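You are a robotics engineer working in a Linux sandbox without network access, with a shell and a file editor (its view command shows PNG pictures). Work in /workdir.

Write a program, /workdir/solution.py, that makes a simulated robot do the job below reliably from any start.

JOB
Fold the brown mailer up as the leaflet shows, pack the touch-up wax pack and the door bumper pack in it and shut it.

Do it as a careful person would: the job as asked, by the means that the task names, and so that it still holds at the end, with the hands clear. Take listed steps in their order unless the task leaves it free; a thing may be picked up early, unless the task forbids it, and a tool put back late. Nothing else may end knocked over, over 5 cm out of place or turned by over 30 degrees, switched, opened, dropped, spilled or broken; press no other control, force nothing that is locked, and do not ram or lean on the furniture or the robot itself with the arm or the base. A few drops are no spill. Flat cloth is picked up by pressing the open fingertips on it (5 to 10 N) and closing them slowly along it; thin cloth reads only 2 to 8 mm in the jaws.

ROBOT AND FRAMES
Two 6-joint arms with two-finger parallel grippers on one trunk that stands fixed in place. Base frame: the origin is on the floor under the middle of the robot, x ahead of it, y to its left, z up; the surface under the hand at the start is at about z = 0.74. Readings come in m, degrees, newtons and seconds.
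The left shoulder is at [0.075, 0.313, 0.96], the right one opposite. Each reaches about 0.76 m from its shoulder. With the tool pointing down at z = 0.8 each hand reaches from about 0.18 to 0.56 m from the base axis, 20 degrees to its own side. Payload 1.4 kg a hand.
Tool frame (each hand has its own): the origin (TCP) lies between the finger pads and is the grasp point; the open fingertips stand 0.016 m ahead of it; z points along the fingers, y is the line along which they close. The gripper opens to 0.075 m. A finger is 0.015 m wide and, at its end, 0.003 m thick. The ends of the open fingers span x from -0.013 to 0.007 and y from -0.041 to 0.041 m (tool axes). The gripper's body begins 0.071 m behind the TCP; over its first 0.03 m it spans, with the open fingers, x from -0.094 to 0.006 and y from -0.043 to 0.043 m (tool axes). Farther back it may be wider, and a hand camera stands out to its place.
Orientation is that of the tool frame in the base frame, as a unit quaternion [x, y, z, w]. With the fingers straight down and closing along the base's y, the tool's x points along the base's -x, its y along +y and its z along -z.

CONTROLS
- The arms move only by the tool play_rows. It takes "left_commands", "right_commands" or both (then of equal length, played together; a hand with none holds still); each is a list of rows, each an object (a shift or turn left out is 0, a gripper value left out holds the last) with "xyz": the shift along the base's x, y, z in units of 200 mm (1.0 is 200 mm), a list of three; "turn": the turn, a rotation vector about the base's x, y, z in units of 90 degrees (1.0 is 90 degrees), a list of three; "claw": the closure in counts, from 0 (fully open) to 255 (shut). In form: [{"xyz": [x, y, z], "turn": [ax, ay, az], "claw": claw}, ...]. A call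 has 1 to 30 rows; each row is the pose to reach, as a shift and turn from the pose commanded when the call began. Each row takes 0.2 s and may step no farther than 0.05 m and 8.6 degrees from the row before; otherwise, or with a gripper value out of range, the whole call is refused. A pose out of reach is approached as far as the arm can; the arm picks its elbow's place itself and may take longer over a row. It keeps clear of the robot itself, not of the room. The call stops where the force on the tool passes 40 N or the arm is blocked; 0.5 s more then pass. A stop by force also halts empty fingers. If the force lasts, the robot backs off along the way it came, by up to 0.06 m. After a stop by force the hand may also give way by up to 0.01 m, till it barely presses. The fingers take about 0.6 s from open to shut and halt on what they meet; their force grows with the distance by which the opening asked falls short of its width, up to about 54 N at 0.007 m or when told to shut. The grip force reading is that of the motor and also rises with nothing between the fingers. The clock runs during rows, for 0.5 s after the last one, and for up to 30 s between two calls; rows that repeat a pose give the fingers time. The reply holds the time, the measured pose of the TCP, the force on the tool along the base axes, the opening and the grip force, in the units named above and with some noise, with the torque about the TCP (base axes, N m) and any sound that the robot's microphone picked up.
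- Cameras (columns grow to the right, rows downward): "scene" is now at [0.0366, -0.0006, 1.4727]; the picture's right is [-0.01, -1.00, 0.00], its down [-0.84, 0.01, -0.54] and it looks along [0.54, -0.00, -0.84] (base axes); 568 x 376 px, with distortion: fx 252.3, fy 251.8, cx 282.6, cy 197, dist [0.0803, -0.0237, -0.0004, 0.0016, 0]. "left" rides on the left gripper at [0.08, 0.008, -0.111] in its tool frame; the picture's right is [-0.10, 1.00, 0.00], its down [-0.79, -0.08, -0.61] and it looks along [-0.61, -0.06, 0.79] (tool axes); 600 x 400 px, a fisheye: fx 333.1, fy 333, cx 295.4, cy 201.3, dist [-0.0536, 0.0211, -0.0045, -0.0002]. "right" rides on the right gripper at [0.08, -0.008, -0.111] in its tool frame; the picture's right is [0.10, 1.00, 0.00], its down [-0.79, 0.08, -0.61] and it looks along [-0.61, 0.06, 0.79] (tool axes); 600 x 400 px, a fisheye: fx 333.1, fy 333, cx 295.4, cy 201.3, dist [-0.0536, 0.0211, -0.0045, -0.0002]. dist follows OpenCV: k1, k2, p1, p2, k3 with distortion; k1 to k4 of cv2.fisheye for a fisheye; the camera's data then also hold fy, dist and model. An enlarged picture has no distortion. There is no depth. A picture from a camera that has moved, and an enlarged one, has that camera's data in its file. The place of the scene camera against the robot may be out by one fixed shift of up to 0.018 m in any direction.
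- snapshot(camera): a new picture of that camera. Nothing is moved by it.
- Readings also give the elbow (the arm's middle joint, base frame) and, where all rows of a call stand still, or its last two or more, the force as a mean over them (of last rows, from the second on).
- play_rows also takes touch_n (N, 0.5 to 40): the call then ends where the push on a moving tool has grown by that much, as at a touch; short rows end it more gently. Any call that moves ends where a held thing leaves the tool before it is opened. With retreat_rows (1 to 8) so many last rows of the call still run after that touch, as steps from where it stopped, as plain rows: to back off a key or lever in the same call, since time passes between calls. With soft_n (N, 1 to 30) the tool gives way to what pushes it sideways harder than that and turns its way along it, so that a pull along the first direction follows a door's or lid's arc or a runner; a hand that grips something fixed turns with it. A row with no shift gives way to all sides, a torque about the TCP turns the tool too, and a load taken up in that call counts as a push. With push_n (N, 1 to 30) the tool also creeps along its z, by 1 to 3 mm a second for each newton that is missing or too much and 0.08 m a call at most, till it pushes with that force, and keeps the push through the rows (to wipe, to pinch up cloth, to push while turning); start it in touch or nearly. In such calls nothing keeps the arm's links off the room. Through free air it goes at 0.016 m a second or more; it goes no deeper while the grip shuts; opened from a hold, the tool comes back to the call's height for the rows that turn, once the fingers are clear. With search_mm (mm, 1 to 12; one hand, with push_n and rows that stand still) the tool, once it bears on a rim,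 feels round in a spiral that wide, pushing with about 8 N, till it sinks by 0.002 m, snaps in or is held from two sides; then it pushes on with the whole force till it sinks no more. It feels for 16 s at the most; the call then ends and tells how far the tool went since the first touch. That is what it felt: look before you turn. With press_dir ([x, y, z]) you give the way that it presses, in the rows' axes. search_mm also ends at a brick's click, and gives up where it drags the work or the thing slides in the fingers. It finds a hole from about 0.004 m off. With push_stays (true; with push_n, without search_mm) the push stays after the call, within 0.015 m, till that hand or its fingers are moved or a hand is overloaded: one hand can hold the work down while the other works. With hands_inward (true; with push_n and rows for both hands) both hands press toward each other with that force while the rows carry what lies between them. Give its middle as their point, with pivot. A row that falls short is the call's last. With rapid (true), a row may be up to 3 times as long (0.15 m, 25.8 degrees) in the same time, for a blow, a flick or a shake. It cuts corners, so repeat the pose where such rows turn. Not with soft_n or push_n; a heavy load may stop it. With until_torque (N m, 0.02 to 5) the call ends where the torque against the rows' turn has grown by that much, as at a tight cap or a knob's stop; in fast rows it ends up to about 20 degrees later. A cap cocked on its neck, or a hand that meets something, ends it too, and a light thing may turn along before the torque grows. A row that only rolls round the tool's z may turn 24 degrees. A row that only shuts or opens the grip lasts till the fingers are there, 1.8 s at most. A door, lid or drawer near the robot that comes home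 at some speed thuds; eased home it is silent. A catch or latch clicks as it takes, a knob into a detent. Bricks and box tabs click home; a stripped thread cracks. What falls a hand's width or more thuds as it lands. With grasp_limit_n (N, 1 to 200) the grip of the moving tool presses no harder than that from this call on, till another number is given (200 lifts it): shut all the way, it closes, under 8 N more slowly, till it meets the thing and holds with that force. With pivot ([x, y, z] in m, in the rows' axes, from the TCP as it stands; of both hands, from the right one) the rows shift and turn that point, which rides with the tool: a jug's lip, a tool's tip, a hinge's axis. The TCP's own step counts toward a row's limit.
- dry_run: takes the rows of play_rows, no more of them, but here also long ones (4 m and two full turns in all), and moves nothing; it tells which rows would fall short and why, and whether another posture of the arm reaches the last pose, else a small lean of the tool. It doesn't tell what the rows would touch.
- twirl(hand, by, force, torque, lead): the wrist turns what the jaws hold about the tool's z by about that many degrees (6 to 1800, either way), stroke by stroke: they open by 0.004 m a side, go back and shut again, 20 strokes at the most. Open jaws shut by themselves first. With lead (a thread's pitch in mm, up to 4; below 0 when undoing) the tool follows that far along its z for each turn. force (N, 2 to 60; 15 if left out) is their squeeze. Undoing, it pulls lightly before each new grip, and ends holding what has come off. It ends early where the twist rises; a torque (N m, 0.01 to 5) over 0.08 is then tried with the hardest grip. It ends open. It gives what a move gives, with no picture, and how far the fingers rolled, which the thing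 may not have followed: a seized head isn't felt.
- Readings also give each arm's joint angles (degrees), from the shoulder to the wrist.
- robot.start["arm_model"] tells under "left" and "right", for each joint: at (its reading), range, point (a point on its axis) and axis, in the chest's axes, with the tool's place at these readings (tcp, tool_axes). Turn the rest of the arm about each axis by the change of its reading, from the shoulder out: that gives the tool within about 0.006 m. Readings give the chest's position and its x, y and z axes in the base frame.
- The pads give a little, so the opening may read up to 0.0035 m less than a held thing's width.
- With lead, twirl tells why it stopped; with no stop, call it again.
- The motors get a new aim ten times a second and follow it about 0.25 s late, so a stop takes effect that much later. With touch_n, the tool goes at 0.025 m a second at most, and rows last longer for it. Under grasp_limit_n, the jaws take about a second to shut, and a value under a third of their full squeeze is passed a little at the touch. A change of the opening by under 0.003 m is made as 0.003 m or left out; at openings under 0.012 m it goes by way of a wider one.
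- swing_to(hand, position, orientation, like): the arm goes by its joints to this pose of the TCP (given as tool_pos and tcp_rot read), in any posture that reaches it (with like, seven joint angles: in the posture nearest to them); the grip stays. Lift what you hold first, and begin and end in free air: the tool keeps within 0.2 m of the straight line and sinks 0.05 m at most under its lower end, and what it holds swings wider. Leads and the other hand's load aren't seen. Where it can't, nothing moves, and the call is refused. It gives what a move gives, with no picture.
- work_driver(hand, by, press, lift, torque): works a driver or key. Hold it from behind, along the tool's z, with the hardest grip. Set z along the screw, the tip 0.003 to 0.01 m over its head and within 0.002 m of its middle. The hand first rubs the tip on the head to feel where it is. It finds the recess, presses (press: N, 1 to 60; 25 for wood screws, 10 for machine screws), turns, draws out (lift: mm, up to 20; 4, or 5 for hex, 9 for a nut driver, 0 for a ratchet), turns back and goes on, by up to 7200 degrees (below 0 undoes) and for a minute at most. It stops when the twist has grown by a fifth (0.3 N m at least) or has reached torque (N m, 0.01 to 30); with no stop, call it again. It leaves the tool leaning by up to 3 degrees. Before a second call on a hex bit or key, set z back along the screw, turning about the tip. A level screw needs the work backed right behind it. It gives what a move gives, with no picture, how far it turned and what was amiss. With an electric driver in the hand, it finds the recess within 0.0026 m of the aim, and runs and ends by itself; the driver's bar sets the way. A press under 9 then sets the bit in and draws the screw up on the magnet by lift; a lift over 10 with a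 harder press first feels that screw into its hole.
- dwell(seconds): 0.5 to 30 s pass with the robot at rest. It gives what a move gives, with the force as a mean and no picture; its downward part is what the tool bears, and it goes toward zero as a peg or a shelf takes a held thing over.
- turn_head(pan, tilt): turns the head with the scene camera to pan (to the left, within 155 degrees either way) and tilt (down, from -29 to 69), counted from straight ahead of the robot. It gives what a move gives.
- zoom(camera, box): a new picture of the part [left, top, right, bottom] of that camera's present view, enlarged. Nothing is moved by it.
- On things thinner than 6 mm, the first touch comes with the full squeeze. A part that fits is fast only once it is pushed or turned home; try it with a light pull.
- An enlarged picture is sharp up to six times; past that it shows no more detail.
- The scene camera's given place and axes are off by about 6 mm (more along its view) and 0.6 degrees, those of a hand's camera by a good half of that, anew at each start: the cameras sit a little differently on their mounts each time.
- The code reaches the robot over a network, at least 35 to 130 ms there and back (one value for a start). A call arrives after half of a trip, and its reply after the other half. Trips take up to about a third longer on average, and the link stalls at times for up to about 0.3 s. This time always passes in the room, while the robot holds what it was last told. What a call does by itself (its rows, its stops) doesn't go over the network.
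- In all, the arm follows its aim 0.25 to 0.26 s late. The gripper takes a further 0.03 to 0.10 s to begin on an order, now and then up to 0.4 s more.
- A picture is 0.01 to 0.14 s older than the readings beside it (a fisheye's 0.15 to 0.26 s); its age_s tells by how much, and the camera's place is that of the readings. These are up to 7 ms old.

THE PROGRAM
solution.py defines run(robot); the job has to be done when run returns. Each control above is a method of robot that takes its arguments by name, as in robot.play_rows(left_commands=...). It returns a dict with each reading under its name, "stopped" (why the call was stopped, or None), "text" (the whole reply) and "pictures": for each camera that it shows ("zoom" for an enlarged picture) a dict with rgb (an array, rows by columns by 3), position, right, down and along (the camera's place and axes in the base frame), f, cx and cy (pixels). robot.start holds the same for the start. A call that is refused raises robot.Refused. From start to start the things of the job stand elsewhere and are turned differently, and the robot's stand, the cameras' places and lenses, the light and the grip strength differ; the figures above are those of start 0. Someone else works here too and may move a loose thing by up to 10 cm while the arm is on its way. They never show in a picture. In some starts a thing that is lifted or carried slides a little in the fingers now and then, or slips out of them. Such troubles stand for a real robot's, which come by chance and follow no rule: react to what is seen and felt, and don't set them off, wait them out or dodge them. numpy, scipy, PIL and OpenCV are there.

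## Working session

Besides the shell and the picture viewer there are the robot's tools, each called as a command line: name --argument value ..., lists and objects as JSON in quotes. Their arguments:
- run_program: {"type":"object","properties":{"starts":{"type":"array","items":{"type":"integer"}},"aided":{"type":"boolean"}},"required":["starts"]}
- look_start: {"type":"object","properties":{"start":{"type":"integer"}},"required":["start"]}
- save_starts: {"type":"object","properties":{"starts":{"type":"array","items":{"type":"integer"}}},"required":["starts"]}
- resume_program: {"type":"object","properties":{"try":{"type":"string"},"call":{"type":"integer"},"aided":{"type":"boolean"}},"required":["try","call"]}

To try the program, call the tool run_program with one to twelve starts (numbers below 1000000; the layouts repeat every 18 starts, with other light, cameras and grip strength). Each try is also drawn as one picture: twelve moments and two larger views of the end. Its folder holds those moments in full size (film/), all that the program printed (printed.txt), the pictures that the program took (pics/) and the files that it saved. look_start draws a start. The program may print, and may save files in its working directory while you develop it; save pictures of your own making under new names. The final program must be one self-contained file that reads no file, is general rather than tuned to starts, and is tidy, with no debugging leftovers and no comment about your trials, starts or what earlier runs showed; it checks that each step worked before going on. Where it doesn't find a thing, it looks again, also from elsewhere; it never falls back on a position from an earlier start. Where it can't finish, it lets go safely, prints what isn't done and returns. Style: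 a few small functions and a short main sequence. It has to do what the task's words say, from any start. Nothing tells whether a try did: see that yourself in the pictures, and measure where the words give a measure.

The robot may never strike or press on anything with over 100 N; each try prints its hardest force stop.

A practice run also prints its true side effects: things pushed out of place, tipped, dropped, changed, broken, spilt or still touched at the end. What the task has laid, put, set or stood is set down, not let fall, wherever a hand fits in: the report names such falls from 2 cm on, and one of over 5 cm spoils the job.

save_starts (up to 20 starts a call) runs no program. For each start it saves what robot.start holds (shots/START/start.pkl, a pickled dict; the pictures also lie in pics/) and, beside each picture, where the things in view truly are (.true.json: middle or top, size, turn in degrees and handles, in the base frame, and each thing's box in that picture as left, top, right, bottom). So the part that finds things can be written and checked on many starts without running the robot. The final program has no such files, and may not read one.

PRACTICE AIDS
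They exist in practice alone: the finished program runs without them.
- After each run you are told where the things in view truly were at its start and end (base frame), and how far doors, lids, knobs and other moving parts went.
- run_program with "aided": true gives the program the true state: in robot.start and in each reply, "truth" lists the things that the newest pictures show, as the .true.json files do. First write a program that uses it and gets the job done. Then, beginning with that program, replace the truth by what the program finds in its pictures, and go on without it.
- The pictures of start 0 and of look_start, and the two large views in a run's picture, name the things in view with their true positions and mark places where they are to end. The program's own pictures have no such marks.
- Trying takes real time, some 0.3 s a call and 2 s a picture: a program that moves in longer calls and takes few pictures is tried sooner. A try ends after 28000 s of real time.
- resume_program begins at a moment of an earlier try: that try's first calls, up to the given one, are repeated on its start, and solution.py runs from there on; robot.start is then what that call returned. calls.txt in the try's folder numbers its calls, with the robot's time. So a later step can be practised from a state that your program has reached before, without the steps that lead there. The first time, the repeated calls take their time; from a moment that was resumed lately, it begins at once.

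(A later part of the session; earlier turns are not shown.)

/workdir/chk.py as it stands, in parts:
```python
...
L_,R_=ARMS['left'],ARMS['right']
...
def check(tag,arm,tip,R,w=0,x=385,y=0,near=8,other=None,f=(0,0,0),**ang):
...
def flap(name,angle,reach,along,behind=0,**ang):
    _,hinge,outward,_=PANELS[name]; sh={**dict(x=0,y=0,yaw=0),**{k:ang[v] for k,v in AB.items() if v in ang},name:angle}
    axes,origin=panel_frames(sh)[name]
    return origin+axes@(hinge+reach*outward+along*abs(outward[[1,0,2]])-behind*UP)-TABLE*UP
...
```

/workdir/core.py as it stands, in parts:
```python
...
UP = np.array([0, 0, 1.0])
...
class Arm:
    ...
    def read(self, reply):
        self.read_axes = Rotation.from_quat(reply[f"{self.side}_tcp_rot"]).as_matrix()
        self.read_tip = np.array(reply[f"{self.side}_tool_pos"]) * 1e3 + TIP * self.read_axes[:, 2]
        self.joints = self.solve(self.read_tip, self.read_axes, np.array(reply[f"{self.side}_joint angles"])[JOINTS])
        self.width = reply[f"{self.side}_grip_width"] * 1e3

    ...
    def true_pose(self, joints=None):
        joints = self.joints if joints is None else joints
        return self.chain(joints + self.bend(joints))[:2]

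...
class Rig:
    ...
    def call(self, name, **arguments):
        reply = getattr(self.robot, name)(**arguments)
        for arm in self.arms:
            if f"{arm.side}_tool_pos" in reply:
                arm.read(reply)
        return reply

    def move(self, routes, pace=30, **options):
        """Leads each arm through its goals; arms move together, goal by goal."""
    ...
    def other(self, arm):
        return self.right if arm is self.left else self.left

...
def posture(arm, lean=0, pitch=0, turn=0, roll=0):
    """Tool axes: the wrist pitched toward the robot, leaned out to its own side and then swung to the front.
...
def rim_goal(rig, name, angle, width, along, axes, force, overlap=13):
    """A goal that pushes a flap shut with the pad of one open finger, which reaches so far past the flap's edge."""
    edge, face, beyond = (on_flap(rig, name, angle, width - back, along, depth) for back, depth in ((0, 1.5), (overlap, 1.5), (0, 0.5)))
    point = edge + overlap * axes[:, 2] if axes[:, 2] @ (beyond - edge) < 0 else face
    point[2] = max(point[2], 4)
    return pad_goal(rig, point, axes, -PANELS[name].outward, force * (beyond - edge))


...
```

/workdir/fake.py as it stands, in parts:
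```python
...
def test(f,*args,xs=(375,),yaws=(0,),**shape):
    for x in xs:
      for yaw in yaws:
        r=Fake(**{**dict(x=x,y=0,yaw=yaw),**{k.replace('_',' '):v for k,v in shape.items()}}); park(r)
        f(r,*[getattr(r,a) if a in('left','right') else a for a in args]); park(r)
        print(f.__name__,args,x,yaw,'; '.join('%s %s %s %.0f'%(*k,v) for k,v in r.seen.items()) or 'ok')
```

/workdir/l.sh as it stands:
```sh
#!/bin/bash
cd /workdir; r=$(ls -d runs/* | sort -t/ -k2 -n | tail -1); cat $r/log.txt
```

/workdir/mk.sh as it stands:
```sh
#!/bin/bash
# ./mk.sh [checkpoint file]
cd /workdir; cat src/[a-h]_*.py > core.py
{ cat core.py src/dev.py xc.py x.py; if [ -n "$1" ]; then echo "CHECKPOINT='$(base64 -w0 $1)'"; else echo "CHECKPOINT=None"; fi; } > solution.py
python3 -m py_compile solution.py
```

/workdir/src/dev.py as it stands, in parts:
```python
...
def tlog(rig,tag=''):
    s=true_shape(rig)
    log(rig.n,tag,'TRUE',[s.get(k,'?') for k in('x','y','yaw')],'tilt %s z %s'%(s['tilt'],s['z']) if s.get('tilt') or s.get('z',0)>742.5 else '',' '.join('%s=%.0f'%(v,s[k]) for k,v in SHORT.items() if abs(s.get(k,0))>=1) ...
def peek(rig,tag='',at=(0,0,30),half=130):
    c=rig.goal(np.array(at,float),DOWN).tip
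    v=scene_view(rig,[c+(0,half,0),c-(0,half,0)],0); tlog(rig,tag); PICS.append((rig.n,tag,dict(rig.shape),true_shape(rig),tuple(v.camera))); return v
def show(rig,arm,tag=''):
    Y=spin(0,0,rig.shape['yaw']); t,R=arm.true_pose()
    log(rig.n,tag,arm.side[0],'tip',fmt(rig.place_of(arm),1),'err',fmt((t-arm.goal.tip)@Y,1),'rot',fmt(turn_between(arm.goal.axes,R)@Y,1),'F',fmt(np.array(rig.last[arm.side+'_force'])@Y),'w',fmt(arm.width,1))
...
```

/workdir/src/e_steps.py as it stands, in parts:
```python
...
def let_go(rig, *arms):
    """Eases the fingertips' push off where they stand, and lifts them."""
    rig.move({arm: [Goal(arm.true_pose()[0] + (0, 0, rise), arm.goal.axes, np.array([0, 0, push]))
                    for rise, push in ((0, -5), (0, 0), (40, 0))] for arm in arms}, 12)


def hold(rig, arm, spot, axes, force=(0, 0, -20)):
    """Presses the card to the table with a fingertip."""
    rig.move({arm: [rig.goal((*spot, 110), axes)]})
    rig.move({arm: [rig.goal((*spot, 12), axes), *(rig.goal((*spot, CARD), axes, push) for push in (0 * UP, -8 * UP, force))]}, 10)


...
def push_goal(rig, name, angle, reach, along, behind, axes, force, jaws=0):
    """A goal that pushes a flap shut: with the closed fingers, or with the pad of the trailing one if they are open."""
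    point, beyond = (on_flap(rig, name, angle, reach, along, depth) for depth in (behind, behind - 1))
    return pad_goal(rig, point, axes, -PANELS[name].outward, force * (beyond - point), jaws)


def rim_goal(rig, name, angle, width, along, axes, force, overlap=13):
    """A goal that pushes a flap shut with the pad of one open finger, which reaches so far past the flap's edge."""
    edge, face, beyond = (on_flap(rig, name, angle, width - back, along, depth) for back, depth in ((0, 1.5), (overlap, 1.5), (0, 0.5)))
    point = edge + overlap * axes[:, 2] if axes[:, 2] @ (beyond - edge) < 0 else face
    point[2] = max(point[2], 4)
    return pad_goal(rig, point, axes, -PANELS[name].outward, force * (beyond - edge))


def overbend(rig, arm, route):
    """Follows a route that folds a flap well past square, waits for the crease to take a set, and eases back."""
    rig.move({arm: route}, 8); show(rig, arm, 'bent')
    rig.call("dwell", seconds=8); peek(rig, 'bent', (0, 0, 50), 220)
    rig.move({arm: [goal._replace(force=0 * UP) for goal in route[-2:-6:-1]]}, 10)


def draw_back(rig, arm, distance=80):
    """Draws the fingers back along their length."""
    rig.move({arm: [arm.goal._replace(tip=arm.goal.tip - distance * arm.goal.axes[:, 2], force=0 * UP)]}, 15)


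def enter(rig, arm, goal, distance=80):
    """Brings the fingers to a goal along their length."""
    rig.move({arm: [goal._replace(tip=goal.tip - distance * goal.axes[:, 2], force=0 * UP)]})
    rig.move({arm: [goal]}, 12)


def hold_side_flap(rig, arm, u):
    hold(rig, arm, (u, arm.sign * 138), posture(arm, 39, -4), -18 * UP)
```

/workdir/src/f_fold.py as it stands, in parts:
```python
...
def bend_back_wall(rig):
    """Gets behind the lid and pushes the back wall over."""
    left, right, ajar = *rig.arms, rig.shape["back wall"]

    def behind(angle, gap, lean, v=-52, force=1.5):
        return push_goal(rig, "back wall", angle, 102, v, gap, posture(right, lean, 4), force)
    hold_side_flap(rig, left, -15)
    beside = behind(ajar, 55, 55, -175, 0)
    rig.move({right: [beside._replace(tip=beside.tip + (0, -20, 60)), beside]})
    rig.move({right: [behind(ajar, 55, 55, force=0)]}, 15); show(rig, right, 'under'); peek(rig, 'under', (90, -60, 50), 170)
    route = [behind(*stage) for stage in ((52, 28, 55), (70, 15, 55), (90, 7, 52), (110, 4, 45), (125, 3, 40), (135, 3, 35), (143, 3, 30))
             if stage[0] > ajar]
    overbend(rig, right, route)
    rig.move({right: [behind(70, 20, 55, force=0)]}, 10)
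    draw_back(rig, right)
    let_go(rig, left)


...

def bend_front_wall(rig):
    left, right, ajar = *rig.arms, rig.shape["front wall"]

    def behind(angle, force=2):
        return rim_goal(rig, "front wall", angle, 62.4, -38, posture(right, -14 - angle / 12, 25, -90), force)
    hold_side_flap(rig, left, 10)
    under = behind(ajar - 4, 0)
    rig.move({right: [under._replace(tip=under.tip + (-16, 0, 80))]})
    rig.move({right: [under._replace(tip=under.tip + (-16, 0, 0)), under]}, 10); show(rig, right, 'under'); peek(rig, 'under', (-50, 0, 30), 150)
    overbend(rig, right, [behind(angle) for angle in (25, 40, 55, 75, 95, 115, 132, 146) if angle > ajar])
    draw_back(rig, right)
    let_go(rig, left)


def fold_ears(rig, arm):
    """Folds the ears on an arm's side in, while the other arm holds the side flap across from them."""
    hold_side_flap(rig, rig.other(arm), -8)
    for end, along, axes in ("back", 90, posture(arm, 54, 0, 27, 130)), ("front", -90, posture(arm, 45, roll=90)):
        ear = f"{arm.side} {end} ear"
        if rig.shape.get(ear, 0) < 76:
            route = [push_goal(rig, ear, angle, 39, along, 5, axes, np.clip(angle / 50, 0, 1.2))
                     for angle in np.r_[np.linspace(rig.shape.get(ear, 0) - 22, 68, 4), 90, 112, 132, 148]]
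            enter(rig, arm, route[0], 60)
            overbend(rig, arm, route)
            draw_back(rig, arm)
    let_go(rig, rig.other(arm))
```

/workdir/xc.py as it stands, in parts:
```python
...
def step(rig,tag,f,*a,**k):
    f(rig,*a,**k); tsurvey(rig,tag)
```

```bash
cd /workdir; python3 - <<'E'
s=open('src/f_fold.py').read()
s=s.replace('''62.4, -38, posture(right, -14 - angle / 12, 25, -90), force)
    hold_side_flap(rig, left, 10)''','''62.4, -34, posture(right, -34 + angle / 12, 28, -90), force)
    hold(rig, left, (22, 62), posture(left, 45, 0, 3, 92), -19 * UP)''')
open('src/f_fold.py','w').write(s)
s=open('src/e_steps.py').read()
s=s.replace("overlap=13","overlap=16").replace("force * (beyond - edge))","force * (beyond - edge), 30)")
open('src/e_steps.py','w').write(s)
E
cat > x.py <<'E'
def experiment(rig):
    rig.shape['back wall']=77
    step(rig,'front',bend_front_wall)
    rig.shape['back wall']=77; rig.shape['front wall']=max(77,rig.shape['front wall'])
    step(rig,'rears',fold_ears,rig.right)
E
./mk.sh runs/041_start11/ck_crack.pkl; python3 - <<'E'
from fake import *
test(bend_front_wall,xs=(375,400),back_wall=78,front_wall=25)
test(fold_ears,'right',xs=(375,400),back_wall=78,front_wall=78)
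E
```

```text
bend_front_wall () 375 0 ok
bend_front_wall () 400 0 ok
fold_ears ('right',) 375 0 ok
fold_ears ('right',) 400 0 ok
```

resume_program --try "041_start11" --call 152 --aided true

```text
start 11: the program ran to its end; ended at 301 s after 4 calls; force stops 0; side effects: care box is still touched; picture: runs/043_start11/film.png
truly, at the start (base frame, m): brown mailer middle [0.404, -0.057, 0.741], turned -54.0 degrees; touch-up wax pack middle [0.473, 0.249, 0.749], turned 162.0 degrees; brown mailer inside top [0.407, -0.055, 0.743], turned -54.0 degrees; door bumper pack middle [0.513, -0.408, 0.749], turned 157.0 degrees; black bar pull middle [0.531, 0.65, 0.825], turned -95.0 degrees; cabinet hinge carton middle [0.37, 0.73, 0.832], turned 180.0 degrees; brown mailer right front ear middle [0.402, -0.201, 0.741], turned to -0.0 degrees (shut 90.0, open 0.0); brown mailer left lid wing middle [0.482, 0.131, 0.741], turned to 0.0 degrees (shut 90.0, open 0.0); brown mailer left inner wall middle [0.289, 0.099, 0.741], turned to 0.0 degrees (shut 90.0, open 0.0)
truly, at the end (base frame, m): brown mailer middle [0.396, 0.013, 0.741], turned -87.0 degrees; touch-up wax pack middle [0.476, 0.253, 0.749], turned 159.0 degrees; brown mailer inside top [0.4, 0.014, 0.743], turned -87.0 degrees; door bumper pack middle [0.513, -0.408, 0.749], turned 157.0 degrees; brown mailer front wall middle [0.312, 0.008, 0.756], turned to 27.0 degrees (shut 90.0, open 0.0); brown mailer left outer wall middle [0.389, 0.138, 0.742], turned to 0.3 degrees (shut 90.0, open 0.0); brown mailer left back ear middle [0.454, 0.132, 0.771], turned to -1.0 degrees (shut 90.0, open 0.0); brown mailer back wall middle [0.46, 0.017, 0.772], turned to 75.9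 degrees (shut 90.0, open 0.0); brown mailer left wall top middle [0.387, 0.173, 0.742], turned to -0.1 degrees (shut 90.0, open 0.0); brown mailer right front ear middle [0.32, -0.106, 0.755], turned to 0.1 degrees (shut 90.0, open 0.0); brown mailer left front ear middle [0.307, 0.123, 0.756], turned to 1.2 degrees (shut 90.0, open 0.0); brown mailer left lid wing middle [0.475, 0.123, 0.856], turned to 0.5 degrees (shut 90.0, open 0.0); brown mailer left inner wall middle [0.385, 0.207, 0.742], turned to 0.0 degrees (shut 90.0, open 0.0); brown mailer lid middle [0.481, 0.018, 0.856], turned to -0.2 degrees (shut 90.0, open 0.0); brown mailer right outer wall middle [0.403, -0.112, 0.742], turned to 0.4 degrees (shut 90.0, open 0.0); brown mailer right wall top middle [0.405, -0.146, 0.742], turned to -0.0 degrees (shut 90.0, open 0.0)
truly, parts that move: brown mailer right front ear turns from 90 (shut) to 0 (open) degrees: -0 at the start, -0 to 0.1 on the way, 0.1 at the end; brown mailer left lid wing turns from 90 (shut) to 0 (open) degrees: 0 at the start, 0 to 0.5 on the way, 0.5 at the end; brown mailer left inner wall turns from 90 (shut) to 0 (open) degrees: 0 at the start, 0 to 0 on the way, 0 at the end; brown mailer right inner wall turns from 90 (shut) to 0 (open) degrees: 0.1 at the start, 0.1 to 0.1 on the way, 0.1 at the end; brown mailer left wall top turns from 90 (shut) to 0 (open) degrees: -0.1 at the start, -0.1 to -0.1 on the way, -0.1 at the end; brown mailer right wall top turns from 90 (shut) to 0 (open) degrees: -0 at the start, -0 to -0 on the way, -0 at the end; brown mailer left front ear turns from 90 (shut) to 0 (open) degrees: 1.2 at the start, 1.2 to 1.2 on the way, 1.2 at the end; brown mailer right lid wing turns from 90 (shut)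 to 0 (open) degrees: 32 at the start, 32 to 32 on the way, 32 at the end
```

```bash
cd /workdir; ./l.sh; python3 tools.py last 3 420 '1:3]+fs[6:9]+fs[-1:'
```

```text
156 play_rows None ["right hand out of reach, approached as far as the arm can: row 7 (row 7: the arm would meet the robot's body; short by 0.006 m and 0.0 degrees)"]
ig)
         ~~~~~~~~~~^^^^^
  File "solution.py", line 956, in experiment
    step(rig,'front',bend_front_wall)
    ~~~~^^^^^^^^^^^^^^^^^^^^^^^^^^^^^
  File "solution.py", line 953, in step
    f(rig,*a,**k); tsurvey(rig,tag)
    ~^^^^^^^^^^^^
  File "solution.py", line 851, in bend_front_wall
    rig.move({right: [under._replace(tip=under.tip + (-16, 0, 0)), under]}, 10); show(rig, right, 'under'); peek(rig, 'under', (-50, 0, 30), 150)
    ~~~~~~~~^^^^^^^^^^^^^^^^^^^^^^^^^^^^^^^^^^^^^^^^^^^^^^^^^^^^^^^^^^^^^^^^^^^
  File "solution.py", line 452, in move
    raise Trouble(f"a move was cut short ({reply['stopped'] or 'out of reach'})")
<run_path>.Trouble: a move was cut short (out of reach)

runs/043_start11 1
```

View /workdir/tmp/a.png

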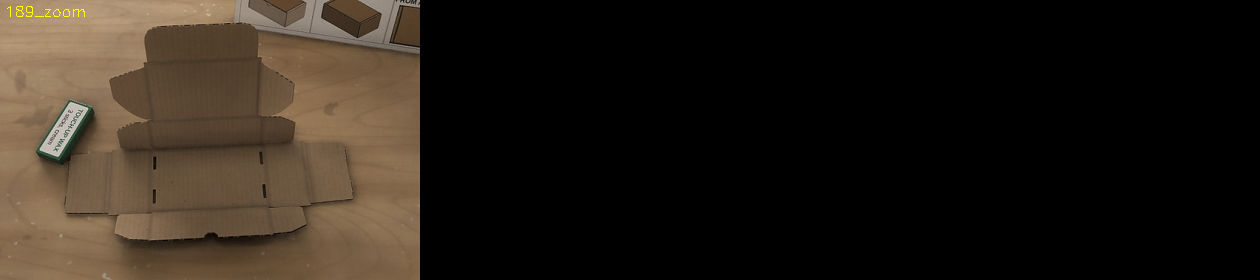

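```bash
cd /workdir
cat > x.py <<'E'
def experiment(rig):
    rig.shape['back wall']=77
    step(rig,'s5',slide,x=415,y=0,yaw=0)
    step(rig,'front',bend_front_wall)
    rig.shape['back wall']=77; rig.shape['front wall']=max(77,rig.shape['front wall'])
    step(rig,'rears',fold_ears,rig.right)
E
./mk.sh runs/041_start11/ck_crack.pkl; python3 - <<'E'
from fake import *
test(bend_front_wall,xs=(400,420),back_wall=78,front_wall=25)
test(fold_ears,'right',xs=(400,420),back_wall=78,front_wall=78)
E
```

```text
bend_front_wall () 400 0 ok
bend_front_wall () 420 0 ok
fold_ears ('right',) 400 0 ok
fold_ears ('right',) 420 0 ok
```

resume_program --try "041_start11" --call 152 --aided true

```text
start 11: the program ran to its end; ended at 330 s after 18 calls; force stops 0; side effects: care box is still touched; care box front is still touched; picture: runs/044_start11/film.png
truly, at the start (base frame, m): brown mailer middle [0.404, -0.057, 0.741], turned -54.0 degrees; touch-up wax pack middle [0.473, 0.249, 0.749], turned 162.0 degrees; brown mailer inside top [0.407, -0.055, 0.743], turned -54.0 degrees; door bumper pack middle [0.513, -0.408, 0.749], turned 157.0 degrees; black bar pull middle [0.531, 0.65, 0.825], turned -95.0 degrees; cabinet hinge carton middle [0.37, 0.73, 0.832], turned 180.0 degrees; brown mailer right front ear middle [0.402, -0.201, 0.741], turned to -0.0 degrees (shut 90.0, open 0.0); brown mailer left lid wing middle [0.482, 0.131, 0.741], turned to 0.0 degrees (shut 90.0, open 0.0); brown mailer left inner wall middle [0.289, 0.099, 0.741], turned to 0.0 degrees (shut 90.0, open 0.0)
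truly, at the end (base frame, m): brown mailer middle [0.456, 0.014, 0.745], turned -74.0 degrees; touch-up wax pack middle [0.48, 0.257, 0.749], turned 157.0 degrees; brown mailer inside top [0.46, 0.015, 0.746], turned -74.0 degrees; door bumper pack middle [0.513, -0.408, 0.749], turned 157.0 degrees; brown mailer front wall middle [0.377, -0.009, 0.765], turned to 29.2 degrees (shut 90.0, open 0.0); brown mailer left outer wall middle [0.422, 0.134, 0.745], turned to 0.0 degrees (shut 90.0, open 0.0); brown mailer left back ear middle [0.489, 0.143, 0.77], turned to -1.0 degrees (shut 90.0, open 0.0); brown mailer back wall middle [0.521, 0.033, 0.771], turned to 74.1 degrees (shut 90.0, open 0.0); brown mailer right front ear middle [0.409, -0.119, 0.764], turned to 0.1 degrees (shut 90.0, open 0.0); brown mailer left wall top middle [0.412, 0.168, 0.745], turned to -0.1 degrees (shut 90.0, open 0.0); brown mailer left front ear middle [0.346, 0.102, 0.765], turned to 1.2 degrees (shut 90.0, open 0.0); brown mailer left lid wing middle [0.519, 0.142, 0.853], turned to 0.5 degrees (shut 90.0, open 0.0); brown mailer left inner wall middle [0.403, 0.201, 0.745], turned to 0.1 degrees (shut 90.0, open 0.0); brown mailer right outer wall middle [0.491, -0.106, 0.745], turned to 0.1 degrees (shut 90.0, open 0.0); brown mailer lid middle [0.548, 0.04, 0.853], turned to -0.1 degrees (shut 90.0, open 0.0); brown mailer right wall top middle [0.5, -0.14, 0.745], turned to -0.0 degrees (shut 90.0, open 0.0)
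truly, parts that move: brown mailer right front ear turns from 90 (shut) to 0 (open) degrees: -0 at the start, -0 to 0.1 on the way, 0.1 at the end; brown mailer left lid wing turns from 90 (shut) to 0 (open) degrees: 0 at the start, 0 to 0.5 on the way, 0.5 at the end; brown mailer left inner wall turns from 90 (shut) to 0 (open) degrees: 0 at the start, 0 to 0.1 on the way, 0.1 at the end; brown mailer right inner wall turns from 90 (shut) to 0 (open) degrees: 0.1 at the start, 0 to 0.1 on the way, 0 at the end; brown mailer left wall top turns from 90 (shut) to 0 (open) degrees: -0.1 at the start, -0.1 to -0 on the way, -0.1 at the end; brown mailer right wall top turns from 90 (shut) to 0 (open) degrees: -0 at the start, -0 to -0 on the way, -0 at the end; brown mailer left front ear turns from 90 (shut) to 0 (open) degrees: 1.2 at the start, 1.2 to 1.2 on the way, 1.2 at the end; brown mailer right lid wing turns from 90 (shut) to 0 (open) degrees: 32 at the start, 32 to 32 on the way, 32 at the end
```

```bash
cd /workdir; ./l.sh; python3 tools.py last 3 420 '5:7]+fs[10:13]+fs[-1:'
```

```text
161 s5 TRUE 423 13 3  F=27 lfe=1 rw=32
CHECKPOINT s5 call 161
165 under r tip -94.8 -26.5 19.5 err -0.3 -0.0 -0.7 rot -0.2 -0.1 0.1 F -2 -1 -0 w 30.0
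166 under TRUE 424 13 3  F=21 B=75 lfe=1 lbe=-1
167 bent r tip -52.6 -50.3 16.2 err -47.6 -16.3 -17.9 rot -3.7 9.6 2.2 F -16 -9 11 w 31.4
169 bent TRUE 453 14 15  F=30 B=74 lfe=1 lbe=-1
170 play_rows stopped in row 5 (right hand): the held thing left the tool; the commanded pose is now the measured one ['stopped in row 5 (right hand): the held thing left the tool; the commanded pose is now the measured one']
t_wall
    overbend(rig, right, [behind(angle) for angle in (25, 40, 55, 75, 95, 115, 132, 146) if angle > ajar])
    ~~~~~~~~^^^^^^^^^^^^^^^^^^^^^^^^^^^^^^^^^^^^^^^^^^^^^^^^^^^^^^^^^^^^^^^^^^^^^^^^^^^^^^^^^^^^^^^^^^^^^^
  File "solution.py", line 761, in overbend
    rig.move({arm: [goal._replace(force=0 * UP) for goal in route[-2:-6:-1]]}, 10)
    ~~~~~~~~^^^^^^^^^^^^^^^^^^^^^^^^^^^^^^^^^^^^^^^^^^^^^^^^^^^^^^^^^^^^^^^^^^^^^^
  File "solution.py", line 452, in move
    raise Trouble(f"a move was cut short ({reply['stopped'] or 'out of reach'})")
<run_path>.Trouble: a move was cut short (stopped in row 5 (right hand): the held thing left the tool; the commanded pose is now the measured one)

runs/044_start11 3
```

View /workdir/tmp/a.png

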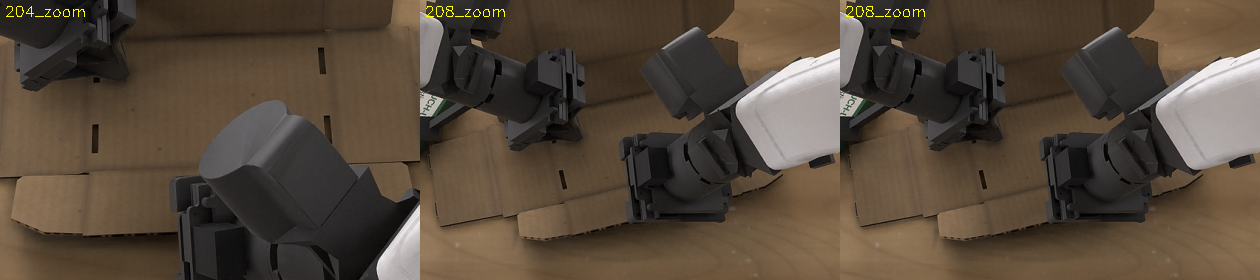

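```bash
cd /workdir; cat > x.py <<'E'
def experiment(rig):
    left,right=rig.arms; ajar=27; rig.shape['back wall']=77
    def behind(angle, force=4):
        return rim_goal(rig, "front wall", angle, 62.4, -26, posture(right, -34 + angle / 12, 28, -90), force)
    hold(rig, left, (22, 50), posture(left, 45, 0, 3, 92), -20 * UP)
    under = behind(ajar - 4, 0)
    rig.move({right: [under._replace(tip=under.tip + (-12, 0, 80))]})
    def st(tag,*g,pace=8):
        rig.move({right:list(g)},pace); show(rig,right,tag); rig.call('zoom',camera='right',box=[180,130,450,310]); tlog(rig)
    st('out',under._replace(tip=under.tip + (-12, 0, 0)))
    st('under',under)
    for a in 35,50,65,80,95,110,128,146: st('a%d'%a,behind(a))
    peek(rig,'',(0,0,0),200)
E
./mk.sh runs/044_start11/ck_s5.pkl
```

```text
(no output)
```

resume_program --try "044_start11" --call 161 --aided true

```text
start 11: the program ran to its end; ended at 326 s after 24 calls; force stops 0; side effects: care box is still touched; care box front is still touched; picture: runs/045_start11/film.png
truly, at the start (base frame, m): brown mailer middle [0.404, -0.057, 0.741], turned -54.0 degrees; touch-up wax pack middle [0.473, 0.249, 0.749], turned 162.0 degrees; brown mailer inside top [0.407, -0.055, 0.743], turned -54.0 degrees; door bumper pack middle [0.513, -0.408, 0.749], turned 157.0 degrees; black bar pull middle [0.531, 0.65, 0.825], turned -95.0 degrees; cabinet hinge carton middle [0.37, 0.73, 0.832], turned 180.0 degrees; brown mailer right front ear middle [0.402, -0.201, 0.741], turned to -0.0 degrees (shut 90.0, open 0.0); brown mailer left lid wing middle [0.482, 0.131, 0.741], turned to 0.0 degrees (shut 90.0, open 0.0); brown mailer left inner wall middle [0.289, 0.099, 0.741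], turned to 0.0 degrees (shut 90.0, open 0.0)
truly, at the end (base frame, m): brown mailer middle [0.435, 0.008, 0.741], turned -81.0 degrees; touch-up wax pack middle [0.48, 0.257, 0.749], turned 157.0 degrees; brown mailer inside top [0.439, 0.008, 0.743], turned -81.0 degrees; door bumper pack middle [0.513, -0.408, 0.749], turned 157.0 degrees; brown mailer front wall middle [0.37, -0.003, 0.771], turned to 71.9 degrees (shut 90.0, open 0.0); brown mailer left back ear middle [0.481, 0.132, 0.771], turned to -1.0 degrees (shut 90.0, open 0.0); brown mailer left outer wall middle [0.416, 0.131, 0.742], turned to 0.0 degrees (shut 90.0, open 0.0); brown mailer back wall middle [0.499, 0.018, 0.772], turned to 75.1 degrees (shut 90.0, open 0.0); brown mailer right front ear middle [0.388, -0.116, 0.77], turned to 0.1 degrees (shut 90.0, open 0.0); brown mailer left wall top middle [0.41, 0.166, 0.742], turned to -0.1 degrees (shut 90.0, open 0.0); brown mailer left front ear middle [0.353, 0.111, 0.77], turned to 1.2 degrees (shut 90.0, open 0.0); brown mailer right outer wall middle [0.455, -0.116, 0.742], turned to 0.0 degrees (shut 90.0, open 0.0); brown mailer left lid wing middle [0.505, 0.125, 0.856], turned to 0.5 degrees (shut 90.0, open 0.0); brown mailer lid middle [0.521, 0.021, 0.855], turned to -0.2 degrees (shut 90.0, open 0.0); brown mailer left inner wall middle [0.405, 0.2, 0.742], turned to 0.1 degrees (shut 90.0, open 0.0); brown mailer right wall top middle [0.46, -0.15, 0.742], turned to -0.0 degrees (shut 90.0, open 0.0)
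truly, parts that move: brown mailer right front ear turns from 90 (shut) to 0 (open) degrees: -0 at the start, -0 to 0.1 on the way, 0.1 at the end; brown mailer left lid wing turns from 90 (shut) to 0 (open) degrees: 0 at the start, 0 to 0.5 on the way, 0.5 at the end; brown mailer left inner wall turns from 90 (shut) to 0 (open) degrees: 0 at the start, 0 to 0.1 on the way, 0.1 at the end; brown mailer right inner wall turns from 90 (shut) to 0 (open) degrees: 0.1 at the start, 0 to 0.1 on the way, 0 at the end; brown mailer left wall top turns from 90 (shut) to 0 (open) degrees: -0.1 at the start, -0.1 to -0 on the way, -0.1 at the end; brown mailer right wall top turns from 90 (shut) to 0 (open) degrees: -0 at the start, -0 to -0 on the way, -0 at the end; brown mailer left front ear turns from 90 (shut) to 0 (open) degrees: 1.2 at the start, 1.2 to 1.2 on the way, 1.2 at the end; brown mailer right lid wing turns from 90 (shut) to 0 (open) degrees: 32 at the start, 32 to 32 on the way, 32 at the end
```

```bash
cd /workdir; ./l.sh; python3 tools.py last 4 340 '2:10'
```

```text
165 out r tip -107.3 -18.3 20.2 err -0.9 -0.0 -0.2 rot 0.1 -0.2 0.3 F -0 0 2 w 30.0
166  TRUE 424 13 3  F=24 B=75 lfe=1 lbe=-1
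167 under r tip -95.0 -18.6 19.9 err -0.6 -0.2 -0.5 rot 0.1 0.2 0.0 F -2 -1 1 w 30.0
168  TRUE 424 13 3  F=22 B=75 lfe=1 lbe=-1
169 a35 r tip -78.4 -16.1 40.9 err 10.1 2.4 9.2 rot 1.3 -2.9 -0.6 F -4 -2 -3 w 30.2
170  TRUE 424 13 3  F=40 B=75 lfe=1 lbe=-1
171 a50 r tip -69.4 -16.8 48.5 err 8.4 1.7 5.1 rot 0.6 -2.1 -0.4 F -2 -0 -6 w 30.2
172  TRUE 424 13 3  F=52 B=75 lfe=1 lbe=-1
173 a65 r tip -59.5 -22.9 52.7 err 4.9 3.1 2.7 rot 0.8 -1.4 0.2 F -5 -1 -5 w 30.2
174  TRUE 428 11 5  F=60 B=75 lfe=1 lbe=-1
175 a80 r tip -52.3 -29.9 52.1 err 0.5 -3.9 -1.6 rot -0.7 -0.2 -0.2 F -9 -5 2 w 30.2
176  TRUE 433 9 8  F=62 B=75 lfe=1 lbe=-1
177 a95 r tip -47.0 -30.5 48.7 err -6.4 -4.5 -5.6 rot -1.0 1.2 0.2 F -7 -3 -0 w 30.2
178  TRUE 434 8 8  F=66 B=75 lfe=1 lbe=-1
179 a110 r tip -40.5 -33.3 40.8 err -12.0 -7.3 -11.0 rot -1.5 2.7 0.4 F -8 -3 1 w 30.2
180  TRUE 435 8 9  F=69 B=75 lfe=1 lbe=-1
181 a128 r tip -34.8 -35.8 28.5 err -19.4 -9.8 -16.3 rot -2.3 4.1 0.4 F -9 -2 1 w 30.2
182  TRUE 435 8 9  F=71 B=75 lfe=1 lbe=-1
183 a146 r tip -30.4 -39.6 13.9 err -25.3 -13.6 -20.3 rot -3.0 5.1 0.6 F -8 -3 0 w 30.2
184  TRUE 435 8 9  F=72 B=75 lfe=1 lbe=-1
185  TRUE 435 8 9  F=72 B=75 lfe=1 lbe=-1
runs/045_start11 8
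```

View /workdir/tmp/a.png

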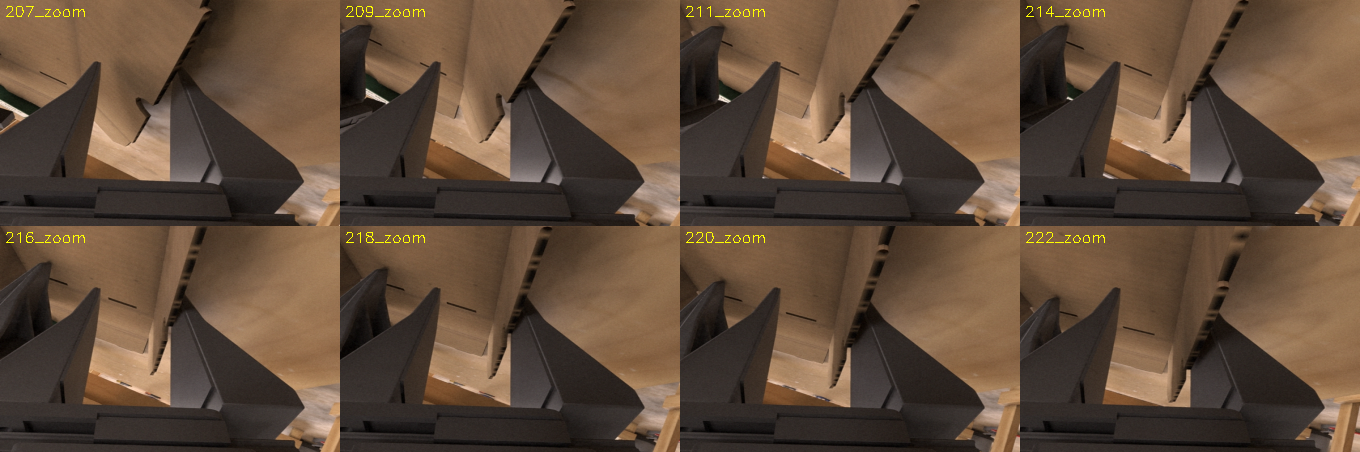

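```bash
cd /workdir
cat > tmp/c1.py <<'E'
import sys; sys.path.insert(0,'.')
from chk import *
H=(L_,(22,62,3),posture(L_,45,0,3,92),0)
for v,pitch in (24,28),(24,38),(0,33):
  for a,lean in (23,-32),(100,-26),(146,-22):
    ax=posture(R_,lean,pitch,-90); e=flap('front wall',a,62.4,v,1.5); p=e+15*ax[:,2] if a+abs(lean)<90 else flap('front wall',a,47,v,1.5)
    p=p+ax[:,1]*np.sign(ax[0,1])*13
    check('a%d'%a,R_,p,ax,26,B=78,F=min(a,140),other=H,f=(5,0,0),x=410)
E
python3 tmp/c1.py
```

```text
a23        [-97  31  20] | F:fin+0 tip+0, OTHER fin--rail 88 | low 60 j4 64 
a100       [-38  24  54] | F:fin+3 tip+0, OTHER fin--rail 21 | low 99 j6 72 
a146       [-6 24 34] | F:fin+1 tip+0, OTHER fin--rail 1 | low 82 j6 69 
a23        [-97  33  21] | F:fin+0 tip+0, OTHER fin--rail 92 | low 41 j4 49 
a100       [-38  24  54] | F:fin+2 tip+0, OTHER fin--rail 30 | low 77 j4 69 
a146       [-6 24 34] | F:fin+0 tip+0, OTHER fin--rail 10 | low 59 j6 68 
a23        [-97   8  21] | F:fin+0 tip+1, OTHER fin--rail 95 | low 51 j4 53 
a100       [-38   0  54] | F:fin+3 tip+0, OTHER fin--rail 43 | low 88 j6 68 
a146       [-6  0 34] | F:fin+0 tip+0, OTHER fin--rail 21 | low 71 j6 66 
```

```bash
cd /workdir; python3 - <<'E'
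s=open('src/f_fold.py').read()
a=s.index('def bend_front_wall'); b=s.index('def fold_ears')
s=s[:a]+'''def bend_front_wall(rig):
    left, right, ajar = *rig.arms, rig.shape["front wall"]

    def behind(angle, force=1):
        return rim_goal(rig, "front wall", angle, 62.4, 20, posture(right, -33 + angle / 12, 37, -90), force)
    hold(rig, left, (22, 64), posture(left, 45, 0, 3, 92), -22 * UP)
    under = behind(ajar - 4, 0)
    rig.move({right: [under._replace(tip=under.tip + (-12, 0, 80))]})
    rig.move({right: [under._replace(tip=under.tip + (-12, 0, 0)), under]}, 10)
    overbend(rig, right, [behind(angle) for angle in range(35, 146, 11) if angle > ajar], 2, 7)
    draw_back(rig, right)
    let_go(rig, left)


'''+s[b:]
s=s.replace("force=1.5):\n        return push_goal(rig, \"back wall\"","force=1):\n        return push_goal(rig, \"back wall\"").replace("    overbend(rig, right, route)\n","    overbend(rig, right, route, 1.5, 4)\n")
s=s.replace("axes, np.clip(angle / 50, 0, 1.2))","axes, 1)").replace("enter(rig, arm, route[0], 60)\n            overbend(rig, arm, route)","enter(rig, arm, route[0]._replace(force=0 * UP), 60)\n            overbend(rig, arm, route[1:], 0.5, 3)")
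open('src/f_fold.py','w').write(s)
s=open('src/e_steps.py').read()
a=s.index('def overbend'); b=s.index('def draw_back')
s=s[:a]+'''def push_along(rig, arm, route, force, most):
    """Follows goals whose forces are of unit size, pushing as hard as it takes; the holding hand braces against it."""
    holder, held = rig.other(arm), rig.other(arm).goal
    for goal in route:
        brace = held._replace(force=held.force - 0.6 * force * goal.force * (1, 1, 0))
        rig.move({arm: [goal._replace(force=force * goal.force)], holder: [brace]}, 8)
        force = np.clip(force + (goal.tip - arm.true_pose()[0]) @ goal.force / 4 + most / 20, 0, most)
        show(rig, arm, 'f%.1f' % force)
    return held


def overbend(rig, arm, route, force, most):
    """Follows a route that folds a flap well past square, waits for the crease to take a set, and eases back."""
    held = push_along(rig, arm, route, force, most)
    rig.call("dwell", seconds=8); peek(rig, 'bent', (0, 0, 50), 220)
    back = [goal._replace(force=0 * UP) for goal in route[-2:len(route) // 3:-1]]
    rig.move({arm: back, rig.other(arm): [held]}, 10)


'''+s[b:]
s=s.replace("force * (beyond - edge), 30)","force * (beyond - edge), 26)")
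open('src/e_steps.py','w').write(s)
E
cat > x.py <<'E'
def experiment(rig):
    rig.shape['back wall']=77
    step(rig,'front',bend_front_wall)
    rig.shape['back wall']=77
    if rig.shape['front wall']>70: step(rig,'rears',fold_ears,rig.right)
E
./mk.sh runs/044_start11/ck_s5.pkl; python3 - <<'E'
from fake import *
test(bend_front_wall,xs=(400,420),back_wall=78,front_wall=25)
E
```

```text
bend_front_wall () 400 0 bend_front_wall:864/overbend:770/push_along:762 l lead -9; bend_front_wall:864/overbend:773 l lead -0
bend_front_wall () 420 0 bend_front_wall:864/overbend:770/push_along:762 l lead -11; bend_front_wall:864/overbend:773 l lead -3
```

resume_program --try "044_start11" --call 161 --aided true

```text
start 11: the program ran to its end; ended at 412 s after 59 calls; force stops 0; side effects: none; picture: runs/046_start11/film.png
truly, at the start (base frame, m): brown mailer middle [0.404, -0.057, 0.741], turned -54.0 degrees; touch-up wax pack middle [0.473, 0.249, 0.749], turned 162.0 degrees; brown mailer inside top [0.407, -0.055, 0.743], turned -54.0 degrees; door bumper pack middle [0.513, -0.408, 0.749], turned 157.0 degrees; black bar pull middle [0.531, 0.65, 0.825], turned -95.0 degrees; cabinet hinge carton middle [0.37, 0.73, 0.832], turned 180.0 degrees; brown mailer right front ear middle [0.402, -0.201, 0.741], turned to -0.0 degrees (shut 90.0, open 0.0); brown mailer left lid wing middle [0.482, 0.131, 0.741], turned to 0.0 degrees (shut 90.0, open 0.0); brown mailer left inner wall middle [0.289, 0.099, 0.741], turned to 0.0 degrees (shut 90.0, open 0.0)
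truly, at the end (base frame, m): brown mailer middle [0.436, 0.011, 0.741], turned -83.0 degrees; touch-up wax pack middle [0.48, 0.257, 0.749], turned 157.0 degrees; brown mailer inside top [0.44, 0.012, 0.743], turned -83.0 degrees; door bumper pack middle [0.513, -0.408, 0.749], turned 157.0 degrees; cabinet hinge carton middle [0.37, 0.73, 0.832], turned 180.0 degrees; brown mailer left inner wall middle [0.411, 0.204, 0.742], turned to 0.1 degrees (shut 90.0, open 0.0); brown mailer right inner wall middle [0.461, -0.181, 0.743], turned to 0.8 degrees (shut 90.0, open 0.0); black bar pull middle [0.531, 0.65, 0.825], turned -95.0 degrees; brown mailer right front ear middle [0.392, -0.11, 0.771], turned to 1.0 degrees (shut 90.0, open 0.0); brown mailer left wall top middle [0.416, 0.17, 0.742], turned to 0.3 degrees (shut 90.0, open 0.0); brown mailer left front ear middle [0.361, 0.118, 0.771], turned to -1.0 degrees (shut 90.0, open 0.0); brown mailer right wall top middle [0.456, -0.147, 0.742], turned to 1.2 degrees (shut 90.0, open 0.0); brown mailer left outer wall middle [0.42, 0.135, 0.742], turned to 0.0 degrees (shut 90.0, open 0.0); brown mailer right outer wall middle [0.452, -0.113, 0.742], turned to 0.0 degrees (shut 90.0, open 0.0); brown mailer left lid wing middle [0.528, 0.129, 0.849], turned to 0.5 degrees (shut 90.0, open 0.0); brown mailer left back ear middle [0.49, 0.134, 0.769], turned to -1.0 degrees (shut 90.0, open 0.0)
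truly, parts that move: brown mailer right front ear turns from 90 (shut) to 0 (open) degrees: -0 at the start, -12.4 to 14.9 on the way, 1 at the end; brown mailer left lid wing turns from 90 (shut) to 0 (open) degrees: 0 at the start, 0 to 0.5 on the way, 0.5 at the end; brown mailer left inner wall turns from 90 (shut) to 0 (open) degrees: 0 at the start, 0 to 0.1 on the way, 0.1 at the end; brown mailer right inner wall turns from 90 (shut) to 0 (open) degrees: 0 at the start, 0 to 0.8 on the way, 0.8 at the end; brown mailer right wall top turns from 90 (shut) to 0 (open) degrees: -0 at the start, -0 to 1.3 on the way, 1.2 at the end; brown mailer left wall top turns from 90 (shut) to 0 (open) degrees: -0.1 at the start, -0.1 to 0.3 on the way, 0.3 at the end; brown mailer left front ear turns from 90 (shut) to 0 (open) degrees: 1.2 at the start, -12.4 to 1.2 on the way, -1 at the end; brown mailer right outer wall turns from 90 (shut) to 0 (open) degrees: 0 at the start, -2.5 to 0 on the way, 0 at the end
```

```bash
cd /workdir; ./l.sh; python3 tools.py last 3 420 '1:2]+fs[5:8]+fs[-1:'
```

```text
166 f0.8 r tip -85.9 30.8 35.5 err 5.0 1.2 4.1 rot 0.7 -1.5 -0.3 F -2 -0 -3 w 26.0
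167 f2.2 r tip -86.9 29.0 38.1 err -3.4 -0.6 -2.3 rot -0.2 0.4 0.6 F -3 0 -5 w 26.0
168 f3.8 r tip -78.2 28.9 44.5 err -3.9 -0.8 -3.3 rot -0.1 0.6 0.3 F -5 -1 -6 w 26.2
169 f3.5 r tip -62.4 24.6 53.0 err 1.4 4.6 3.1 rot 1.1 -0.6 0.4 F -4 0 -3 w 26.2
170 f4.9 r tip -59.5 23.2 52.1 err -4.2 3.2 -0.4 rot 0.5 0.6 0.6 F -9 -4 2 w 26.4
171 f6.4 r tip -51.1 22.0 52.8 err -4.7 2.0 -0.6 rot 0.7 1.0 0.5 F -12 -4 2 w 26.4
172 f6.3 r tip -35.3 21.6 53.7 err 2.1 1.6 1.1 rot 0.6 -0.4 -0.4 F -8 -1 1 w 26.4
173 f6.4 r tip -27.4 21.9 50.8 err 1.3 1.9 0.6 rot 0.5 -0.3 -0.2 F -7 -1 1 w 26.2
174 f5.9 r tip -17.4 16.3 44.5 err 3.2 -3.7 -1.6 rot 0.1 -0.0 -0.7 F -7 -4 5 w 26.2
175 f6.3 r tip -14.1 16.6 40.5 err -0.7 -3.4 -0.1 rot -0.4 0.2 -0.6 F -8 -3 6 w 26.2
176 f7.0 r tip -12.0 16.8 36.5 err -4.7 -3.2 2.6 rot -0.3 1.4 -0.4 F -7 -2 12 w 26.2
178 bent TRUE 426 12 3  F=141 B=75 lfe=-12 rfe=-12 lbe=-1 rbe=-1
186 front TRUE 426 12 3  F=83 lfe=-1 rfe=-1 rw=32
CHECKPOINT front call 186
191 f2.0 r tip 70.4 -130.7 39.7 err 6.7 -1.2 5.7 rot 0.4 -1.8 -0.0 F 4 1 -2 w 0.0
192 f2.2 r tip 45.2 -124.0 39.1 err 0.6 -0.0 0.7 rot 0.4 -0.0 0.1 F 3 -2 0 w 0.0
193 f1.2 r tip 28.6 -105.2 41.2 err -2.1 4.3 -0.5 rot 0.6 0.4 1.0 F 4 -1 -4 w 0.0
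194 f1.8 r tip 26.2 -96.9 41.7 err 0.1 -1.7 -1.0 rot 0.1 0.0 -0.2 F 3 -1 -2 w 0.0
195 f1.3 r tip 28.0 -77.8 44.5 err 1.0 2.4 2.0 rot 0.5 -0.5 0.6 F -1 -2 2 w 0.0
196 f0.9 r tip 36.1 -67.5 43.5 err 3.5 0.3 2.3 rot 0.4 -0.7 0.0 F -2 -2 2 w 0.0
197 f1.1 r tip 41.2 -61.8 40.1 err 1.4 -2.1 0.5 rot 0.1 -0.2 -0.2 F -5 -3 3 w 0.0
199 bent TRUE 426 12 3  F=83 B=65 lfe=-1 rfe=-1 lbe=-1 rbe=140 rw=32
204 f1.1 r tip -62.2 -128.9 33.9 err -1.6 0.6 -0.7 rot 0.1 0.1 0.3 F -3 0 2 w 0.0
205 f2.5 r tip -47.2 -124.5 34.4 err -6.3 -0.4 -2.5 rot -0.2 1.0 0.1 F -6 -0 1 w 0.0
206 f3.0 r tip -36.2 -108.8 37.9 err -9.6 0.6 -0.8 rot -0.0 2.0 -0.1 F -8 -3 3 w 0.0
207 f2.7 r tip -36.5 -93.6 38.1 err -14.6 1.6 -1.2 rot 0.1 3.0 0.2 F -5 -3 2 w 0.0
208 f0.3 r tip -38.0 -75.3 39.5 err -15.1 5.0 0.4 rot 0.8 3.2 0.5 F -1 -2 0 w 0.0
209 f0.0 r tip -39.9 -69.2 36.4 err -11.4 -1.4 -2.1 rot 0.3 2.6 -0.1 F 4 -0 -1 w 0.0
210 f0.0 r tip -41.9 -62.6 33.9 err -5.9 -2.8 -3.7 rot -0.3 1.6 -0.1 F 2 1 -2 w 0.0
212 bent TRUE 434 12 6  F=108 B=65 lfe=-1 rfe=2 lbe=-1 rbe=83 rt=1
220 rears TRUE 436 11 7  F=84 B=66 lfe=-1 rfe=1 lbe=-1 rt=1 L=-1
CHECKPOINT rears call 220
runs/046_start11 5
```

View /workdir/tmp/a.png

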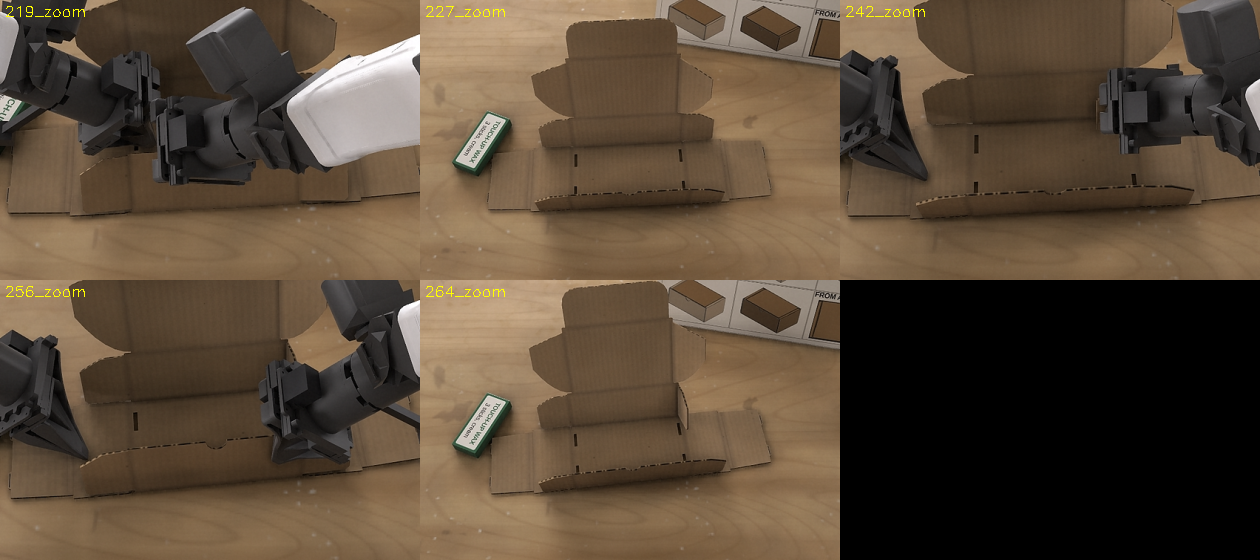

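```bash
cd /workdir
python3 - <<'E'
s=open('src/f_fold.py').read()
s=s.replace('("back", 90, posture(arm, 54, 0, 27, 130)), ("front", -90, posture(arm, 45, roll=90))','("back", 72, posture(arm, 52, 0, 25, 130)), ("front", -71, posture(arm, 47, roll=90))').replace("ear, angle, 39, along, 5,","ear, angle, 42, along, 4,")
s=s.replace("np.r_[np.linspace(rig.shape.get(ear, 0) - 22, 68, 4), 90, 112, 132, 148]","np.r_[np.linspace(rig.shape.get(ear, 0) - 20, 70, 5), 90, 110, 130, 146]")
open('src/f_fold.py','w').write(s)
E
cat > tmp/c1.py <<'E'
import sys; sys.path.insert(0,'.')
from chk import *
for e,k,al,ax,S in ('back','rbe',72,posture(R_,52,0,25,130),{}),('front','rfe',-71,posture(R_,47,roll=90),dict(rbe=83)):
  for a in -20,20,70,110,146:
    check('%s%d'%(e,a),R_,flap('right %s ear'%e,a,42,al,4,B=77,F=83),ax,0,B=77,F=83,rw=32,x=410,near=12,**{k:min(max(a,0),140)},**S)
E
cat > x.py <<'E'
def experiment(rig):
    rig.shape['back wall']=76
    step(rig,'rears',fold_ears,rig.right)
    step(rig,'lears',fold_ears,rig.left)
E
./mk.sh runs/046_start11/ck_front.pkl; python3 tmp/c1.py
```

```text
back-20    [  78 -128   12] | rbe:fin0 tip4, rw:fin6 rail5 | low 19 j6 38 
back20     [  50 -131   19] | rbe:fin0 tip0, ro:tip11 | low 25 j6 39 
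back70     [  23 -108   25] | rbe:fin0 tip0 | low 32 j6 44 
back110    [ 20 -80  26] | rbe:fin3 tip0 | low 32 j6 49 
back146    [ 34 -58  22] | rbe:fin3 tip0 | low 29 j6 51 
front-20   [ -76 -128   13] | rfe:fin4 tip12 | low 24 j5 43 
front20    [ -48 -131   17] | rfe:fin0 tip0, ro:tip9 | low 27 j5 42 
front70    [ -21 -108   20] | rfe:fin0 tip0 | low 31 j5 43 
front110   [-18 -80  21] | rfe:fin0 tip0 | low 31 j5 44 
front146   [-32 -58  19] | floor:tip11, rfe:fin0 tip0 | low 29 j5 46 
```

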